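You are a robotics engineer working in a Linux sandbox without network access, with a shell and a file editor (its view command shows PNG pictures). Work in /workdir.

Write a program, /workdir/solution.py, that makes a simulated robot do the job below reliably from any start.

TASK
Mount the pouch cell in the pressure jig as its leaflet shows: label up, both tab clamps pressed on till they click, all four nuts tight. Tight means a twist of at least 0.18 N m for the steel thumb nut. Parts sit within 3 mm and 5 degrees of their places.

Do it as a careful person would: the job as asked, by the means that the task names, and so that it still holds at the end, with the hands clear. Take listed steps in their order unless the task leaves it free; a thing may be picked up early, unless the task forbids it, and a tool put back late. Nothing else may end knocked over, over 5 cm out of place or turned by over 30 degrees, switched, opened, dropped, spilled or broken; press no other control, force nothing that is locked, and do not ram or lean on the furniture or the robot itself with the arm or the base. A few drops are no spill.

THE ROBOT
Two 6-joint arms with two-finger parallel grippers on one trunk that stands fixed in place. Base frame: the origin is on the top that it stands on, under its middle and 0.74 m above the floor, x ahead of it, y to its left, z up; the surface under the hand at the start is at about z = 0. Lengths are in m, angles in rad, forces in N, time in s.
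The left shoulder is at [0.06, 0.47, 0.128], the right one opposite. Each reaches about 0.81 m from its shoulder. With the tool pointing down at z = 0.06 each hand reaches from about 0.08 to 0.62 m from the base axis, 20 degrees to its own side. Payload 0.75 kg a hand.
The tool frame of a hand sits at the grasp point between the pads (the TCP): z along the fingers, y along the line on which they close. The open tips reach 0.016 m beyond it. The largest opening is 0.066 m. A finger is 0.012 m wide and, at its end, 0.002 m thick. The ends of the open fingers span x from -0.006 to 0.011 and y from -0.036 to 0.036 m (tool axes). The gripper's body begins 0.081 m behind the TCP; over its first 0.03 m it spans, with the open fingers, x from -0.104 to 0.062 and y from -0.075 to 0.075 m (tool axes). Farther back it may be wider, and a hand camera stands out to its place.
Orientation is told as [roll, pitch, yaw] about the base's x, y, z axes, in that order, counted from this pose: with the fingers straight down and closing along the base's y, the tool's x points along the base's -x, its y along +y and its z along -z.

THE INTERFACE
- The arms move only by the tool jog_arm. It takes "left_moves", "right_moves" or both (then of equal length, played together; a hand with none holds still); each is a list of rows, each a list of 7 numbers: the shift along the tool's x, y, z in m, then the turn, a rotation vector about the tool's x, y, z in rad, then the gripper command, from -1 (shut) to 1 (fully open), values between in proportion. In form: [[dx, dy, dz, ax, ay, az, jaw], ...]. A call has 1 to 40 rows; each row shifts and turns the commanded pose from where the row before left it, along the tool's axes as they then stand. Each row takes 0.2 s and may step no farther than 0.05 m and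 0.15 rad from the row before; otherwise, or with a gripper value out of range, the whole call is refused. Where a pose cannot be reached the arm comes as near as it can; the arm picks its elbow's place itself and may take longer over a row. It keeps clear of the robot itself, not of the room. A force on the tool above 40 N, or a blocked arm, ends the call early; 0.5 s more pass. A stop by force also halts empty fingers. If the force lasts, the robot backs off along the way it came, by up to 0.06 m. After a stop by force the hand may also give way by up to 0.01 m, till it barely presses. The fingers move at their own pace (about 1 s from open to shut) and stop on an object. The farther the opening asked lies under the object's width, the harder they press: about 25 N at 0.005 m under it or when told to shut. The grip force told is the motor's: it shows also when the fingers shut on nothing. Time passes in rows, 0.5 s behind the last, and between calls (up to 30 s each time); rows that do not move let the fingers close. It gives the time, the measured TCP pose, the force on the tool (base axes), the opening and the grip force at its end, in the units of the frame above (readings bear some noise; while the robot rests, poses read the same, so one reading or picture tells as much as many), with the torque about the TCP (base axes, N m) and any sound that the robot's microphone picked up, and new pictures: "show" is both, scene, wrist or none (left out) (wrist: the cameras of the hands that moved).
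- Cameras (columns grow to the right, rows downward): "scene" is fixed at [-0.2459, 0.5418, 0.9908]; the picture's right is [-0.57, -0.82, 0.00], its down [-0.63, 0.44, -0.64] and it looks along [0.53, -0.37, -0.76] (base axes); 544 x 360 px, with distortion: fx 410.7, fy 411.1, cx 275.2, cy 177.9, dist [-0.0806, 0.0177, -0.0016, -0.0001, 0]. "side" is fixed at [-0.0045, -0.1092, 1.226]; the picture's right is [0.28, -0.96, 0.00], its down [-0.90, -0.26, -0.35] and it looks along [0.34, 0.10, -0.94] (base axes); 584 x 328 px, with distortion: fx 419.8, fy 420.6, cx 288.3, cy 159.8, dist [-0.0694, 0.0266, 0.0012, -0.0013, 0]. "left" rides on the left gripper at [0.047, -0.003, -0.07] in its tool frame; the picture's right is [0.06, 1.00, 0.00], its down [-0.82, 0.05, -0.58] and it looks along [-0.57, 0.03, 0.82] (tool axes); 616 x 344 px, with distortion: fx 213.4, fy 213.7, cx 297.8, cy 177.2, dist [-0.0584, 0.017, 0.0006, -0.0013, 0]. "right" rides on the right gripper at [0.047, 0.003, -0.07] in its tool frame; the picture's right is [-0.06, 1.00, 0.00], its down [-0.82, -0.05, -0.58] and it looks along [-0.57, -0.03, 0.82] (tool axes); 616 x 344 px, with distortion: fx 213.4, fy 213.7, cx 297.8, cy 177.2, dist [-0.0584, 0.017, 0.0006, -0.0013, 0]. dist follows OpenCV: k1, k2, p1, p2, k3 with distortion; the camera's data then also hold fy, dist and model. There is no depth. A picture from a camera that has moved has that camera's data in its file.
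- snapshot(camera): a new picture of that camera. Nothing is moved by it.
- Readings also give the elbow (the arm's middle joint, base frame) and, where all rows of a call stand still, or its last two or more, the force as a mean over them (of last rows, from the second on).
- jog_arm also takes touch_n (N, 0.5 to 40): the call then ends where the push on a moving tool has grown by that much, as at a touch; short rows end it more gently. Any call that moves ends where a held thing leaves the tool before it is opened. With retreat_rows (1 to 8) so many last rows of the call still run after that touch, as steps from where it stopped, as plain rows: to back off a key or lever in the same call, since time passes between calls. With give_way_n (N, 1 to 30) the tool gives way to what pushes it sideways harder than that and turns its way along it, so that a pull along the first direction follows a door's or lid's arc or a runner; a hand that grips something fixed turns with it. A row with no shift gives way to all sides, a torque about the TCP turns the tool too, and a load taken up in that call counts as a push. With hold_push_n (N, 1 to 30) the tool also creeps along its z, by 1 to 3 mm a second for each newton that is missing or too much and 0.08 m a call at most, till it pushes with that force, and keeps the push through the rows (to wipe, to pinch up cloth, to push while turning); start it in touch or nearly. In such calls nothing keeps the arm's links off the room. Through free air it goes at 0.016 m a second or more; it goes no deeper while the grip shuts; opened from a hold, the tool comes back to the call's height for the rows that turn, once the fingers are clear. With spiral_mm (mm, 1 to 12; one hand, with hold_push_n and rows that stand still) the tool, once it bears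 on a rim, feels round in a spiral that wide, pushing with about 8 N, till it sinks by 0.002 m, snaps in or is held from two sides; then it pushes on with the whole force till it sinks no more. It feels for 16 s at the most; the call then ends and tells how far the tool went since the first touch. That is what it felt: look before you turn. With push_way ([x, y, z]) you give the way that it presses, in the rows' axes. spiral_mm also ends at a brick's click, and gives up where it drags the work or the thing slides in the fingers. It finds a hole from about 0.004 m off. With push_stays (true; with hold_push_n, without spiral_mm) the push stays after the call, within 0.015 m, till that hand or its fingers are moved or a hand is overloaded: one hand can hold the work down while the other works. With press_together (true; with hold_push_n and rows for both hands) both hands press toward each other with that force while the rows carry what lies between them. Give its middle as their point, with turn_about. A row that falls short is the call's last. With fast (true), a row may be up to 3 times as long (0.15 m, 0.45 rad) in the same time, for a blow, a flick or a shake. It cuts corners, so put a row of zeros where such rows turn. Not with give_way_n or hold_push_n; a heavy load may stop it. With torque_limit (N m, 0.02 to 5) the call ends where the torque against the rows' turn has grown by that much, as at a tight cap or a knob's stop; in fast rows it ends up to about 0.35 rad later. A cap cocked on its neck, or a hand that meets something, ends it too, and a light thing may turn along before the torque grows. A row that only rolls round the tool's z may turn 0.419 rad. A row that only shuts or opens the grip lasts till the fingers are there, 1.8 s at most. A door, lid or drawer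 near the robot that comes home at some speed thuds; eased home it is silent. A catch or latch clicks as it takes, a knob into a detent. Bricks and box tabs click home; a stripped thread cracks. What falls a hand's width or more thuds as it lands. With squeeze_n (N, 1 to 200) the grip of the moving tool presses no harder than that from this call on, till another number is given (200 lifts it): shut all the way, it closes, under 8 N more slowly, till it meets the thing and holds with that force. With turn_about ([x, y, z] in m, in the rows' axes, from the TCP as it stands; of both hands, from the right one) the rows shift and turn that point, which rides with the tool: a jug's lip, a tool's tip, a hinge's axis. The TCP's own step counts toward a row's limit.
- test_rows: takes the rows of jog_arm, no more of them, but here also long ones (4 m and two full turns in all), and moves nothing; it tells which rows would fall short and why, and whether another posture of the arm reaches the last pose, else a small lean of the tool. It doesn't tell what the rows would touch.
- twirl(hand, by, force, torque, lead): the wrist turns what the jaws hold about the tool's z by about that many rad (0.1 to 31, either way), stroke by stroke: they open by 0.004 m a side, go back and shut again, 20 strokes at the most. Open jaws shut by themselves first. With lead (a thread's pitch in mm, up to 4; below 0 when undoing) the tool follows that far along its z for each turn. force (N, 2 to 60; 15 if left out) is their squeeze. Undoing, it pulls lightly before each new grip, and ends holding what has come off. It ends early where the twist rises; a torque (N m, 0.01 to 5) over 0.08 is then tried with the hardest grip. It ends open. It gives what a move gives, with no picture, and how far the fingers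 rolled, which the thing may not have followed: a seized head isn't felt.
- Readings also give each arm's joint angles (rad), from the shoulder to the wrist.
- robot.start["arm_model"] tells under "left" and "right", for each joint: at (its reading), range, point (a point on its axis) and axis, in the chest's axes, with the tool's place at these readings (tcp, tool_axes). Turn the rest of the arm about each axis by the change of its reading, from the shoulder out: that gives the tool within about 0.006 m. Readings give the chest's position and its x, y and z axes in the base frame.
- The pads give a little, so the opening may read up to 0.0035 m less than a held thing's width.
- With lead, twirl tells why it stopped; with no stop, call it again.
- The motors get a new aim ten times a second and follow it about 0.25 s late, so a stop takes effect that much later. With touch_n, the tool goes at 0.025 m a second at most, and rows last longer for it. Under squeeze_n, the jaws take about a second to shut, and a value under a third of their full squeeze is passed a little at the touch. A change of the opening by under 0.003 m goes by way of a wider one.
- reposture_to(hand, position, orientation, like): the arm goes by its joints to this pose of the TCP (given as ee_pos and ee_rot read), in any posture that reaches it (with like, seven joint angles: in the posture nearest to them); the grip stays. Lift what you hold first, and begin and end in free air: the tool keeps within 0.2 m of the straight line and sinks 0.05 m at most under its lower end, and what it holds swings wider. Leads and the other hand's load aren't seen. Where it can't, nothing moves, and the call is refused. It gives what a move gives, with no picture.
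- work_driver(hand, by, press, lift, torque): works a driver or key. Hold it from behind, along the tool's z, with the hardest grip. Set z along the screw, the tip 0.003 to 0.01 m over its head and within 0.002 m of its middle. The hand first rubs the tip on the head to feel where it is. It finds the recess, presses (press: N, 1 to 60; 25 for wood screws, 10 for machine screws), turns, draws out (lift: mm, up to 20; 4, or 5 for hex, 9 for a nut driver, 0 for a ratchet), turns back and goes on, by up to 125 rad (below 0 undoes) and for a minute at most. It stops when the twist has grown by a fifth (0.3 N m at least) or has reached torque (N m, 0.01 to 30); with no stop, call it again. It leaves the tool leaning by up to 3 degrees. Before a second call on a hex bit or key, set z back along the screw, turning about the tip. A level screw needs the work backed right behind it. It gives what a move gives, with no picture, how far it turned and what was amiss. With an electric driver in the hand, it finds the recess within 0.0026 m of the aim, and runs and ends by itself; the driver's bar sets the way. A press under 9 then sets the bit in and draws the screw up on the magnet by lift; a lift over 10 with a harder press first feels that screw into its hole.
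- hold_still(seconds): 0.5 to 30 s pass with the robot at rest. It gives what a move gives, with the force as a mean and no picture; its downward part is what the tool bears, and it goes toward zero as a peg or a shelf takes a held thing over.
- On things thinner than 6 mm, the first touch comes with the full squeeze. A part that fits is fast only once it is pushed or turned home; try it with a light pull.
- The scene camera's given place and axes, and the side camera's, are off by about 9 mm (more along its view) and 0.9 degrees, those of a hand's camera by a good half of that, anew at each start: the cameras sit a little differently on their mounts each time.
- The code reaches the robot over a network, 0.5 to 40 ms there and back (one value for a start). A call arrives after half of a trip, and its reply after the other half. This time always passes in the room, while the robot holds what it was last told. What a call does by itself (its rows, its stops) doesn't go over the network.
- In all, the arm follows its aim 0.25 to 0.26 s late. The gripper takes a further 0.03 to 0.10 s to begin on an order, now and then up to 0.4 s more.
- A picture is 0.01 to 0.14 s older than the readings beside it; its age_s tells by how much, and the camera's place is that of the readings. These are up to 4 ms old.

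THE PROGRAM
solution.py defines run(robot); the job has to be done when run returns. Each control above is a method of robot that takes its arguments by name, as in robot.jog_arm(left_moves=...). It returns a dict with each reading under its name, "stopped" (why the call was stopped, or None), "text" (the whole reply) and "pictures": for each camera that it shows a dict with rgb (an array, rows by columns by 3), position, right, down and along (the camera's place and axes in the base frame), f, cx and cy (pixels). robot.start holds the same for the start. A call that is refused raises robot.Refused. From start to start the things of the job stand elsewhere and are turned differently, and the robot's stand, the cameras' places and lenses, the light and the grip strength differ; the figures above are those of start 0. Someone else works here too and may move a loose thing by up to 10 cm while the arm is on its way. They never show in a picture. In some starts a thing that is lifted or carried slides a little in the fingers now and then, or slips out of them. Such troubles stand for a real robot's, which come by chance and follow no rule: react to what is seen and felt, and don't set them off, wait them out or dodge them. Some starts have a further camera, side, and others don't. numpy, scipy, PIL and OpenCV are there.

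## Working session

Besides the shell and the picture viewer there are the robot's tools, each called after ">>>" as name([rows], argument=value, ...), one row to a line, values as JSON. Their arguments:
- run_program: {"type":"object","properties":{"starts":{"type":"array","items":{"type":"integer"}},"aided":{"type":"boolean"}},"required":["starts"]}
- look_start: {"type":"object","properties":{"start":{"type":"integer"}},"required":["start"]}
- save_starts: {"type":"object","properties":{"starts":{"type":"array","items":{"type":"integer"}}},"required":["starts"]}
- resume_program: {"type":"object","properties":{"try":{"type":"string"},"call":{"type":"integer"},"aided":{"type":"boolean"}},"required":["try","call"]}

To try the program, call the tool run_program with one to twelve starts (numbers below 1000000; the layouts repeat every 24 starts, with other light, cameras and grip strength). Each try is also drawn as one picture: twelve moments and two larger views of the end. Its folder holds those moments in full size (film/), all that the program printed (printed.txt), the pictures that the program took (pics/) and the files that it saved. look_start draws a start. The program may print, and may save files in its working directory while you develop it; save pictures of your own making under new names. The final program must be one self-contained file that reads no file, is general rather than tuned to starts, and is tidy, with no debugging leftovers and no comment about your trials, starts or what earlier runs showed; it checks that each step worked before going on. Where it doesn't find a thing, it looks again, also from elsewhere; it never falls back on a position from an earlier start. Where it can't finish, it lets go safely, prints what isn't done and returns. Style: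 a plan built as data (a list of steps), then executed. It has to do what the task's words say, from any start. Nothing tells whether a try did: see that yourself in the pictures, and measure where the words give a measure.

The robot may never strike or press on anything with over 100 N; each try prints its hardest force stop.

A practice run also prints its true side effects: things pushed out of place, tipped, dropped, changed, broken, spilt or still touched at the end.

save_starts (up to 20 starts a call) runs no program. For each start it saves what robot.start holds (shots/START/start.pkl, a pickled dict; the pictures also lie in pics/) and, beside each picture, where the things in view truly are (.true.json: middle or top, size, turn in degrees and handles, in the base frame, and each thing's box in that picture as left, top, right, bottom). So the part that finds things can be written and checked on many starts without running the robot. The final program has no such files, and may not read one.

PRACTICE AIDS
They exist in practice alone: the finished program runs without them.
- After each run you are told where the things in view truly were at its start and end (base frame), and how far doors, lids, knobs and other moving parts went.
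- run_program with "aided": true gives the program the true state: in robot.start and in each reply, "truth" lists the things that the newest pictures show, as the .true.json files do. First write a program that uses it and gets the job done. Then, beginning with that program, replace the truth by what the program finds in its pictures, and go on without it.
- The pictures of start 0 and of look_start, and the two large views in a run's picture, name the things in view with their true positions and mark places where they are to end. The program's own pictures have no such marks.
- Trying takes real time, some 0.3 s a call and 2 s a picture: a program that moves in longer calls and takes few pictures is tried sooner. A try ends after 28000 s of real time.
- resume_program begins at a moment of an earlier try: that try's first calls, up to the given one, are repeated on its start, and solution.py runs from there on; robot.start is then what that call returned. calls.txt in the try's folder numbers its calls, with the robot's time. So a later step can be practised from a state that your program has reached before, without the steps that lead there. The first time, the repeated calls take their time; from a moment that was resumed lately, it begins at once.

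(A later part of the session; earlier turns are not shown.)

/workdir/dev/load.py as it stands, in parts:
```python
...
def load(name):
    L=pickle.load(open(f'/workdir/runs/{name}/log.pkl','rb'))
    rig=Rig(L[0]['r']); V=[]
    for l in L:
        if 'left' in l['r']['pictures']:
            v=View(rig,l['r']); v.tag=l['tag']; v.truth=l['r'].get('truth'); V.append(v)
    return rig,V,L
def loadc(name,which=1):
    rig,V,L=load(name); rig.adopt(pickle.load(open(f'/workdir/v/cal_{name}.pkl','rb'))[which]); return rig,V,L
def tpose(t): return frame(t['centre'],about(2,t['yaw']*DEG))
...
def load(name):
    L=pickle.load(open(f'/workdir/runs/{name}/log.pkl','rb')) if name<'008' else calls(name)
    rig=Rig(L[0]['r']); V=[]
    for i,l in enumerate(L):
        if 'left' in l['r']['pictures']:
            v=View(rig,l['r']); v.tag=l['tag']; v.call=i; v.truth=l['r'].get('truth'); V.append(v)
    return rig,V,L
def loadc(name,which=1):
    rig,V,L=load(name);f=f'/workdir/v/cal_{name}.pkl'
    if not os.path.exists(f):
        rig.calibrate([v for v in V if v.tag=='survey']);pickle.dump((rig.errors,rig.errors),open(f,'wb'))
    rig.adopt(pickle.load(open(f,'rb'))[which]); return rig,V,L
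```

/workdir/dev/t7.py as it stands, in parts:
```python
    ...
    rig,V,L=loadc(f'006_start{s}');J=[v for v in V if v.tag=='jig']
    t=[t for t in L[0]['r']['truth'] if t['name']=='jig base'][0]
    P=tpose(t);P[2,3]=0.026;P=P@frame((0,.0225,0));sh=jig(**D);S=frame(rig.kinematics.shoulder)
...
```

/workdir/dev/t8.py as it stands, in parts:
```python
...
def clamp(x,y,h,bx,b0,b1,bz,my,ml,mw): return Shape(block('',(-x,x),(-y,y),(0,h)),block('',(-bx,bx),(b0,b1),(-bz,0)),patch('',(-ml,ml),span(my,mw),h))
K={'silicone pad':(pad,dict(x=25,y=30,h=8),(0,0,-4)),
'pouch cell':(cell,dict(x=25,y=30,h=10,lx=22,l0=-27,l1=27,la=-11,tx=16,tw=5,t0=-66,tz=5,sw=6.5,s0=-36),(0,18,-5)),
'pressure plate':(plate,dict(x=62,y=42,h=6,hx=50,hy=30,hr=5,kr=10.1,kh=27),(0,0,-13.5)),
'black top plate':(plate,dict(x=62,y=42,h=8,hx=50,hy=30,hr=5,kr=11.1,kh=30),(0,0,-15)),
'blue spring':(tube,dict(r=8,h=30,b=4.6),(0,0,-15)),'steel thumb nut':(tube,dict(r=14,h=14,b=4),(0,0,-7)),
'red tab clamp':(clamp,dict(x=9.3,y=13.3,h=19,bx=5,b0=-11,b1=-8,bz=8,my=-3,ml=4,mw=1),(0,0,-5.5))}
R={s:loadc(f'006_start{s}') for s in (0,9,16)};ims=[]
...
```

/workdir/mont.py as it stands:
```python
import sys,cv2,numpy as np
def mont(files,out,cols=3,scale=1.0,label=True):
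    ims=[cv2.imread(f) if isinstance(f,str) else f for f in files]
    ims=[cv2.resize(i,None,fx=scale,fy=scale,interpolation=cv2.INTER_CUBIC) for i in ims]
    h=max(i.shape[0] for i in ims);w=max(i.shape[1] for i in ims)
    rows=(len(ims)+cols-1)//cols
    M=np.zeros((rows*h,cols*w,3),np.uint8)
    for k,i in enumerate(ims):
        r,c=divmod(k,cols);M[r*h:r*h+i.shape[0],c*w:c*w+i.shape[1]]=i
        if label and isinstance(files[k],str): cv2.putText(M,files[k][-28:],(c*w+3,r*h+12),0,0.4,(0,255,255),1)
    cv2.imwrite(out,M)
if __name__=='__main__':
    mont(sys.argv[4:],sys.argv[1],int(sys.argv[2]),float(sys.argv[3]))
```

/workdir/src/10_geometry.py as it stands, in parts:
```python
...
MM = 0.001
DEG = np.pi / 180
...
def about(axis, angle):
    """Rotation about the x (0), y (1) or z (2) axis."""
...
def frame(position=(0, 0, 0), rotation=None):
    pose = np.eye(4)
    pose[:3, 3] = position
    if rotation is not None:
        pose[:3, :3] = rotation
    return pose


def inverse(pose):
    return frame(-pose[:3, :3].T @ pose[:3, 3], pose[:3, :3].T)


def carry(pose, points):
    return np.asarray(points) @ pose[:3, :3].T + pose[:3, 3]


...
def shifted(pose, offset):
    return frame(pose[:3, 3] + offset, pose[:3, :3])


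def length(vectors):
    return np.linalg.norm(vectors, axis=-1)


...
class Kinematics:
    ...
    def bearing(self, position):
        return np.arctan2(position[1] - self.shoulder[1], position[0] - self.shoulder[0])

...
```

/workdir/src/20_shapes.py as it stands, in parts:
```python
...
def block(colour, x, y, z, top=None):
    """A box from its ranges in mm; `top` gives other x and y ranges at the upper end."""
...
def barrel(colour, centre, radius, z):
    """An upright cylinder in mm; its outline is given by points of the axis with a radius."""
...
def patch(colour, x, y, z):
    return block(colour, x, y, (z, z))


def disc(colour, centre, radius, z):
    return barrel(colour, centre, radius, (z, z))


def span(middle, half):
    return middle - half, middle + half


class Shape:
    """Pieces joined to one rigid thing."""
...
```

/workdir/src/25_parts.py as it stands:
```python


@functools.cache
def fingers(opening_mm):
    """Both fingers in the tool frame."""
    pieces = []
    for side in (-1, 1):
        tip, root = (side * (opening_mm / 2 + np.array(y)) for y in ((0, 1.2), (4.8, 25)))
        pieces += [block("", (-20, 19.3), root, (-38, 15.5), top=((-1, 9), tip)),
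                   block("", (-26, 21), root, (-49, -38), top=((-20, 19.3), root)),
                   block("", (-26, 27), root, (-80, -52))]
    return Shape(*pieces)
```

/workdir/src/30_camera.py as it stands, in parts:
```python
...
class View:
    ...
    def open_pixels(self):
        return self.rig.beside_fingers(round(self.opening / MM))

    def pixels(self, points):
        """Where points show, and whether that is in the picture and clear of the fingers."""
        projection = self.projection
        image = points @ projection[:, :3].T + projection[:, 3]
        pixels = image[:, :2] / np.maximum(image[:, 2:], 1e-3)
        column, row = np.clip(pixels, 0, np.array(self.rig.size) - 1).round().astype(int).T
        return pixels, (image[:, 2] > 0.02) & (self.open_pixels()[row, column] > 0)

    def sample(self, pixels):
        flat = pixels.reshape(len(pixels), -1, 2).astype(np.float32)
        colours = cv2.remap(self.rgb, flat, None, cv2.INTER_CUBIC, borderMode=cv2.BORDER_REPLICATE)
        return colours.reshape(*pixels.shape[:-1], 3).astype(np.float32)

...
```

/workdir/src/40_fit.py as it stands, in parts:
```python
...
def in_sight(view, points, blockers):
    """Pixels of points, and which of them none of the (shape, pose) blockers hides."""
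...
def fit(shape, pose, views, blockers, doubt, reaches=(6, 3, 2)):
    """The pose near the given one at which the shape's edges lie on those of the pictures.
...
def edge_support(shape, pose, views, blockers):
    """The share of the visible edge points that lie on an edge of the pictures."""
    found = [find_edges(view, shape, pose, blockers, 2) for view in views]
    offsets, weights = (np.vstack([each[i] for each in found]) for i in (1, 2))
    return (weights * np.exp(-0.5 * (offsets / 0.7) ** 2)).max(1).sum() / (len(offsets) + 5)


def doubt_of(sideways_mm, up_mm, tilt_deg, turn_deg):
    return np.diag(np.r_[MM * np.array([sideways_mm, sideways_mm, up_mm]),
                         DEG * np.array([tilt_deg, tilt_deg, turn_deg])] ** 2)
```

View /workdir/v/a.png

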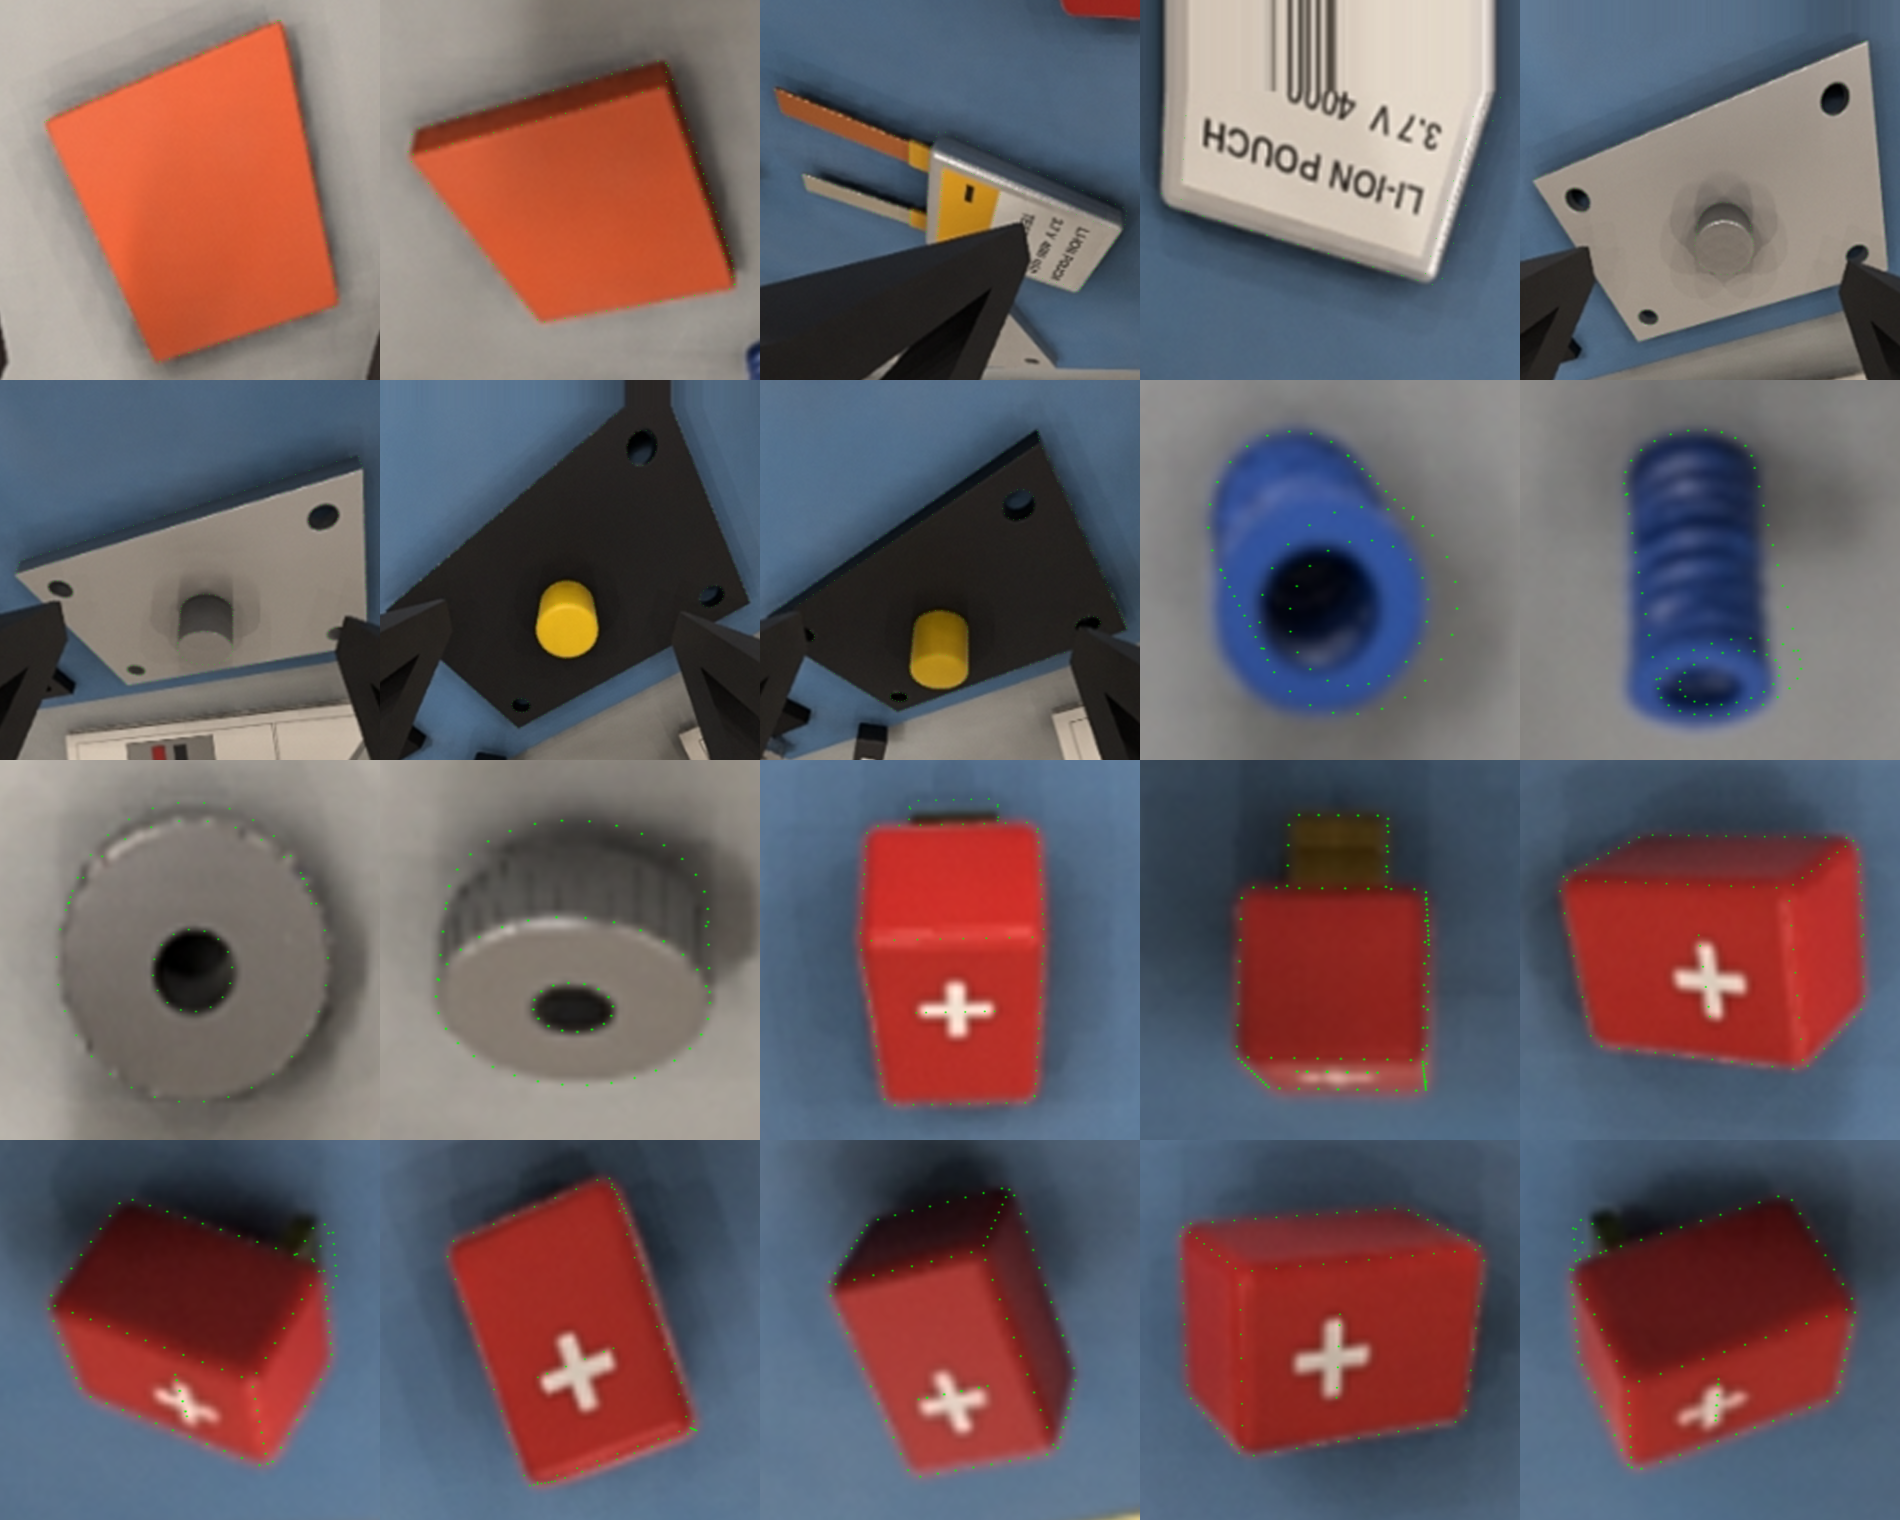

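```bash
cd /workdir && cat >> src/25_parts.py <<'EOF'


POSTS = [(-50, -30), (50, 30), (50, -30), (-50, 30)]
POST_HEIGHT = 83


def jig_shape():
    pieces = [block("metal", span(0, 64.8), (-89.8, 44.8), (-12.5, 0)),
              block("", span(0, 12), (31, 39), (0, 22)), block("", span(0, 6), (-39, -31), (0, 22))]
    for x, y in POSTS:
        pieces += [barrel("steel", (x, y), 3.85, (0, POST_HEIGHT - 0.4)),
                   block("", np.sign(x) * np.array([26, 33]), np.sign(y) * np.array([17.5, 26.5]), (0, 22))]
    for side, colour in ((1, "red"), (-1, "black")):
        pieces += [block(colour, span(16 * side, 8.85), (-69.2, -50.5), (0, 11)),
                   block(colour, span(16 * side, 8.85), (-81, -69.2), (0, 14)),
                   block("brass", span(16 * side, 7.1), (-68.3, -50.8), (11, 12.2)),
                   patch(colour, span(44 * side, 5.4), span(-70, 1.1), 0)]
    return Shape(*pieces)


def cell_shape():
    pieces = [block("metal", span(0, 24.8), span(0, 29.7), (0.8, 9.5)),
              patch("white", span(0, 22), (-10, 26), 10), patch("amber", span(0, 22), (-26, -10), 10)]
    for side, colour in ((1, "metal"), (-1, "copper")):
        pieces += [patch(colour, span(16 * side, 4.4), (-66, -36), 4.7),
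                   patch("amber", span(16 * side, 5.4), (-36, -30.5), 5)]
    return Shape(*pieces)


def plate_shape(colour, knob, height):
    return Shape(block(colour, span(0, 61.9), span(0, 41.9), (0.3, 8)), barrel(knob, (0, 0), 11, (8, height - 0.4)),
                 *[disc("hole", post, 4.55, 8) for post in POSTS])


def clamp_shape(colour):
    marks = [patch("white", span(0, 4.2), span(-2.8, 0.9), 18)]
    if colour == "red":
        marks.append(patch("white", span(0, 0.9), span(-2.8, 4.2), 18))
    return Shape(block(colour, span(0, 9.1), span(0, 13), (0.5, 17.5)),
                 block("brass", span(0, 5), (-8, -5), (-9, 0.5)), *marks)


def tube_shape(colour, radius, bore, height):
    return Shape(barrel(colour, (0, 0), radius, (0.3, height - 0.3)),
                 disc("hole", (0, 0), bore, 0), disc("hole", (0, 0), bore, height))
EOF
cat > dev/gauge.py <<'EOF'
from load import *
G={};sh=jig_shape()
for n in sorted(os.listdir('runs')):
    if n[:3] not in('006','007','008'): continue
    rig,V,L=loadc(n,0);J=[v for v in V if v.tag=='survey']
    t=[t for t in L[0]['r']['truth'] if t['name']=='jig base'][0]
    P=tpose(t);P[2,3]-=0.0335;P=P@frame((0,.0225,0));S=frame(rig.kinematics.shoulder)
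    g=lambda a:S@frame((0,0,0),about(2,a))@inverse(S)
    A=sorted(np.arange(-.1,.1,.008),key=lambda a:-edge_support(sh,g(a)@P,J[::2],[]))[:2]
    P2=max([fit(sh,g(a)@P,J,[],doubt_of(5,5,3,3)) for a in A],key=lambda P:edge_support(sh,P,J,[]))
    a=rig.kinematics.bearing(P2[:3,3])-rig.kinematics.bearing(P[:3,3]);G[n]=(shifted(g(a),(P2-g(a)@P)[:3,3]),P2)
    px=np.vstack([v.rgb[v.open_pixels()>0][::7] for v in J]).astype(float)
    mat=np.median(px[(px[:,2]>1.3*px[:,0])&(px[:,1]>1.15*px[:,0])],0)
    tb=np.median(px[(np.ptp(px,axis=1)<.2*px.max(1))&(px.max(1)>90)],0)
    print(n,'%.3f'%a,(P2-g(a)@P)[:3,3]*1000,P2[:2,2]*1000,'%.2f'%edge_support(sh,P2,J,[]),mat,tb,tb/mat*10,flush=True)
pickle.dump(G,open('v/G.pkl','wb'))
EOF
OMP_NUM_THREADS=1 python dev/gauge.py
```

```text
006_start0 0.004 [ 1.  -0.9 -1.8] [ 3.4 -1.2] 0.67 [ 78. 102. 126.] [162. 155. 146.] [20.8 15.2 11.6]
006_start16 0.022 [-1.3  1.2  0.1] [0.5 2.3] 0.55 [ 75. 101. 130.] [152. 149. 147.] [20.3 14.8 11.3]
006_start9 0.032 [ 0.1 -0.1  2.1] [-6.   4.8] 0.66 [ 79. 108. 135.] [158. 160. 152.] [20.  14.8 11.3]
007_start1 0.012 [-0.3  0.5 -0.6] [0.1 2. ] 0.64 [ 64.  86. 105.] [134. 131. 121.] [20.9 15.2 11.5]
007_start13 0.017 [-0.6  1.1  0.5] [-42.6  -2.9] 0.70 [ 78. 101. 126.] [156. 149. 140.] [20.  14.8 11.1]
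007_start14 -0.013 [-0.6  0.5 -2.3] [ 1.6 -2.8] 0.66 [ 96. 131. 165.] [183. 185. 180.] [19.1 14.1 10.9]
007_start16 0.023 [-1.4  1.3  2. ] [-4.8  4.5] 0.55 [ 81. 109. 140.] [165. 162. 159.] [20.4 14.9 11.4]
007_start2 0.003 [ 2.6 -2.6  1.9] [-10.4  -1. ] 0.63 [ 67.  89. 109.] [146. 140. 132.] [21.8 15.7 12.1]
007_start20 -0.029 [-0.3  0.9 -0.4] [-49.3  -3.5] 0.70 [ 71.  89. 102.] [138. 129. 115.] [19.4 14.5 11.3]
007_start21 0.020 [ 1.5 -2.4  0.4] [-61.9   3.8] 0.63 [ 71.  97. 119.] [142. 143. 132.] [20.  14.7 11.1]
007_start22 -0.007 [ 0.8 -1.9 -3.3] [-44.5  -9.7] 0.30 [ 77. 102. 125.] [156. 152. 142.] [20.3 14.9 11.4]
007_start3 -0.020 [-0.4  0.5 -1. ] [ 1.1 -4.5] 0.58 [ 85. 107. 127.] [168. 157. 142.] [19.8 14.7 11.2]
007_start4 0.003 [-1.3  1.5 -3.3] [5.4 0.7] 0.68 [ 68.  88. 103.] [141. 134. 119.] [20.7 15.2 11.6]
007_start5 0.001 [ 2.3 -2.3 -2.2] [ 4.2 -2.2] 0.57 [ 83. 106. 119.] [169. 160. 140.] [20.4 15.1 11.8]
007_start6 0.004 [-1.7  2.1 -3.6] [13.8 -1.7] 0.57 [ 70.  93. 117.] [144. 141. 134.] [20.6 15.2 11.5]
008_start24 0.004 [ 0.6 -0.6 -1.2] [1.4 0.7] 0.66 [ 62.  82. 100.] [130. 126. 117.] [21.  15.4 11.7]
008_start31 0.003 [-1.5  1.5 -1.6] [6.5 2.4] 0.60 [ 62.  85. 107.] [133. 133. 127.] [21.5 15.6 11.9]
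008_start32 0.013 [-2.4  4.2  0.6] [-56.1   4.4] 0.68 [ 69.  97. 128.] [143. 148. 146.] [20.7 15.3 11.4]
008_start33 0.034 [-0.1  0.1  2.8] [-7.9  5.3] 0.68 [ 67.  88. 107.] [137. 132. 122.] [20.4 15.  11.4]
008_start34 -0.001 [ 2.2 -2.2  1.8] [-11.   -1.2] 0.70 [ 68.  93. 116.] [146. 145. 138.] [21.5 15.6 11.9]
008_start35 0.004 [ 1.1 -1.4  0.4] [-3.6 -3. ] 0.68 [ 70.  92. 114.] [145. 142. 132.] [20.7 15.4 11.6]
008_start36 -0.024 [ 1.4 -1.2 -2.7] [-0.8 -4.4] 0.66 [ 61.  90. 121.] [131. 139. 142.] [21.5 15.4 11.7]
008_start39 -0.002 [ 3.4 -3.4 -0.7] [-8.6  7.8] 0.55 [ 68.  88. 107.] [147. 139. 129.] [21.6 15.8 12.1]
008_start41 0.004 [ 2.8 -2.6  0.9] [-6.  -0.5] 0.61 [ 82. 105. 129.] [166. 157. 146.] [20.2 15.  11.3]
008_start42 0.025 [ 1.1 -1.1 -0.6] [-2.4  1.6] 0.69 [ 85. 114. 143.] [169. 167. 161.] [19.9 14.6 11.3]
008_start43 0.036 [ 2.7 -3.   0.9] [-1.1  1.2] 0.66 [ 72.  94. 115.] [154. 148. 137.] [21.4 15.7 11.9]
008_start47 0.009 [ 3.4 -3.3 -0.3] [-25.3  59.8] 0.33 [54. 73. 95.] [118. 115. 113.] [21.9 15.8 11.9]
```

```bash
cd /workdir && cat > dev/col.py <<'EOF'
from load import *
import collections
G=pickle.load(open('v/G.pkl','rb'))
K={'silicone pad':(Shape(block('orange',span(0,23),span(0,28),(0,8))),(0,0,-4)),'pouch cell':(cell_shape(),(0,18,-5)),
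'pressure plate':(plate_shape('metal','metal',27),(0,0,-13.5)),'black top plate':(plate_shape('black','yellow',30),(0,0,-15)),
'blue spring':(tube_shape('blue',7.8,4.6,30),(0,0,-15)),'steel thumb nut':(tube_shape('metal',13.9,4.1,14),(0,0,-7)),
'red tab clamp':(clamp_shape('red'),(0,0,-5)),'black tab clamp':(clamp_shape('black'),(0,0,-5)),'jig base':(jig_shape(),(0,22.5,-33.5))}
C=collections.defaultdict(list)
for n,(g,PJ) in G.items():
    if n in('007_start22','008_start47'):continue
    rig,V,L=loadc(n,0);J=[v for v in V if v.tag=='survey']
    def matc(J):
        px=np.vstack([v.rgb[v.open_pixels()>0][::7] for v in J]).astype(float)
        return px[(px[:,2]>1.3*px[:,0])&(px[:,1]>1.15*px[:,0])]
    m=matc(J);gain=np.array([73,100,131])/np.median(m,0)
    if n in('007_start1','008_start24'):print([np.median(matc([v]),0) for v in J])
    for t in L[0]['r']['truth']:
        if t['name'] not in K or t['tilt'] not in(0,25) or ('clamp' in t['name'])!=(t['tilt']==25):continue
        sh,o=K[t['name']];P=g@tpose(t)@frame((0,0,0),about(0,-t['tilt']*DEG))@frame(np.array(o)*MM)
        Jn=sorted([v for v in J if v.pixels(P[None,:3,3])[1][0]],key=lambda v:length((v.camera-P)[:3,3]))[:4]
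        if not Jn: print('unseen',n,t);continue
        P=fit(sh,P,Jn,[],doubt_of(2,2,1,2),(3,2))
        for v in Jn:
            px,ok=in_sight(v,carry(P,sh.spots),[(sh,P),(K['jig base'][0],PJ)])
            if ok.any():
                for c,x in zip(sh.colours[ok],v.sample(px[ok])*gain): C[t['name'][:12]+':'+c].append(x)
    for v in J:
        pts=carry(g,np.c_[np.random.uniform(.21,.54,300),np.random.uniform(-.07,.49,300),np.zeros(300)]);px,ok=v.pixels(pts)
        if ok.any(): x=v.sample(px[ok])*gain;C['mat']+=list(x[x[:,2]>1.3*x[:,0]])
pickle.dump(C,open('v/C.pkl','wb'))
for k,x in sorted(C.items()):
    x=np.array(x,np.float32);h=cv2.cvtColor(x[None],cv2.COLOR_RGB2HSV)[0];h[:,0]=(h[:,0]+60)%360-60;h[:,1]*=100
    print('%-22s'%k,len(x),*np.percentile(h,[3,15,50,85,97],axis=0).T.round().astype(int))
EOF
OMP_NUM_THREADS=1 python dev/col.py
```

```text
[array([56., 74., 96.]), array([ 63.,  82., 107.]), array([ 60.,  78., 100.]), array([ 63.,  83., 101.]), array([54., 74., 88.]), array([57., 79., 93.]), array([ 64.,  86., 104.]), array([ 69.,  91., 111.]), array([ 67.,  89., 108.]), array([ 62.,  85., 101.]), array([ 73.,  96., 116.]), array([ 68.,  90., 109.]), array([ 70.,  93., 113.]), array([ 69.,  92., 111.])]
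[array([52., 68., 89.]), array([58., 75., 99.]), array([56., 72., 93.]), array([60., 79., 97.]), array([56., 76., 89.]), array([60., 82., 97.]), array([ 65.,  86., 105.]), array([ 66.,  87., 106.]), array([58., 77., 94.]), array([ 63.,  85., 101.]), array([ 67.,  86., 106.]), array([ 70.,  91., 112.]), array([ 64.,  84., 103.]), array([ 67.,  88., 107.])]
black tab cl:black     3792 [-22  26 210 222 268] [ 1  3 10 33 47] [20 30 40 59 88]
black tab cl:brass     303 [ 40  54 201 212 218] [ 4 12 29 44 57] [20 31 47 69 81]
black tab cl:white     216 [-44   5  49 219 252] [ 1  1  2  7 18] [ 28  74 160 205 226]
black top pl:black     18404 [-40  -5  41 215 277] [ 1  3  7 37 76] [16 26 31 36 61]
black top pl:hole      3912 [-17  40 212 222 248] [  0  11  41  62 100] [ 0  4 15 34 46]
black top pl:yellow    4352 [43 45 46 47 49] [62 70 84 90 96] [ 56  86 145 203 224]
blue spring:blue       11228 [215 219 222 224 227] [19 36 58 67 74] [ 54  71 102 132 152]
blue spring:hole       3369 [221 222 224 230 240] [ 47  60  79 100 100] [ 18  28  56  94 126]
jig base:              24338 [-14  26  38  70 250] [ 1  2  7 13 17] [ 60  79 123 180 225]
jig base:black         6096 [-33   9  33 211 272] [ 1  3 12 45 73] [ 14  26  55 106 171]
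jig base:brass         4124 [  9  21  38  45 222] [ 4 17 57 70 84] [ 65  99 151 223 277]
jig base:metal         7110 [-38  20 217 247 284] [ 1  2  4 13 34] [ 56  74 170 244 278]
jig base:red           5821 [-10  -1   4  15  24] [11 24 52 75 92] [ 41  62 105 170 203]
jig base:steel         24624 [-30  30 215 236 274] [ 1  2  5 19 32] [ 60  74  95 137 188]
mat                    35512 [210 211 212 213 215] [37 41 44 46 47] [ 64 109 133 148 160]
pouch cell:amber       4906 [31 35 38 40 43] [22 44 63 75 83] [109 138 184 213 229]
pouch cell:copper      2097 [15 19 23 27 65] [15 40 52 65 70] [122 138 169 222 255]
pouch cell:metal       6259 [ 11  33 207 220 244] [ 1  3 11 27 44] [ 63  80 118 171 247]
pouch cell:white       2695 [ -8  17  39 145 235] [1 1 2 4 7] [140 165 207 225 240]
pressure pla:hole      3677 [-12  33 210 223 256] [ 1  4 15 46 69] [ 4 15 32 56 91]
pressure pla:metal     20646 [-27  13  33 213 264] [ 1  2  4  7 30] [ 58  98 144 162 184]
red tab clam:brass     758 [-39   1  31 205 252] [ 4 18 40 69 78] [ 35  49  65  85 112]
red tab clam:red       6179 [-21  -8   1   3   6] [26 46 65 76 79] [ 54  84 134 170 201]
red tab clam:white     542 [-8 -1  2  4  9] [ 8 16 32 50 77] [152 178 212 243 268]
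silicone pad:orange    13739 [ 2 11 14 14 16] [39 59 70 73 84] [ 52  93 188 207 219]
steel thumb :hole      3832 [-15  16  40 211 244] [ 0  3  8 23 64] [  0  17  36  59 114]
steel thumb :metal     12576 [ -1  25 207 217 252] [ 1  2  6 41 48] [ 48  66 105 139 210]
```

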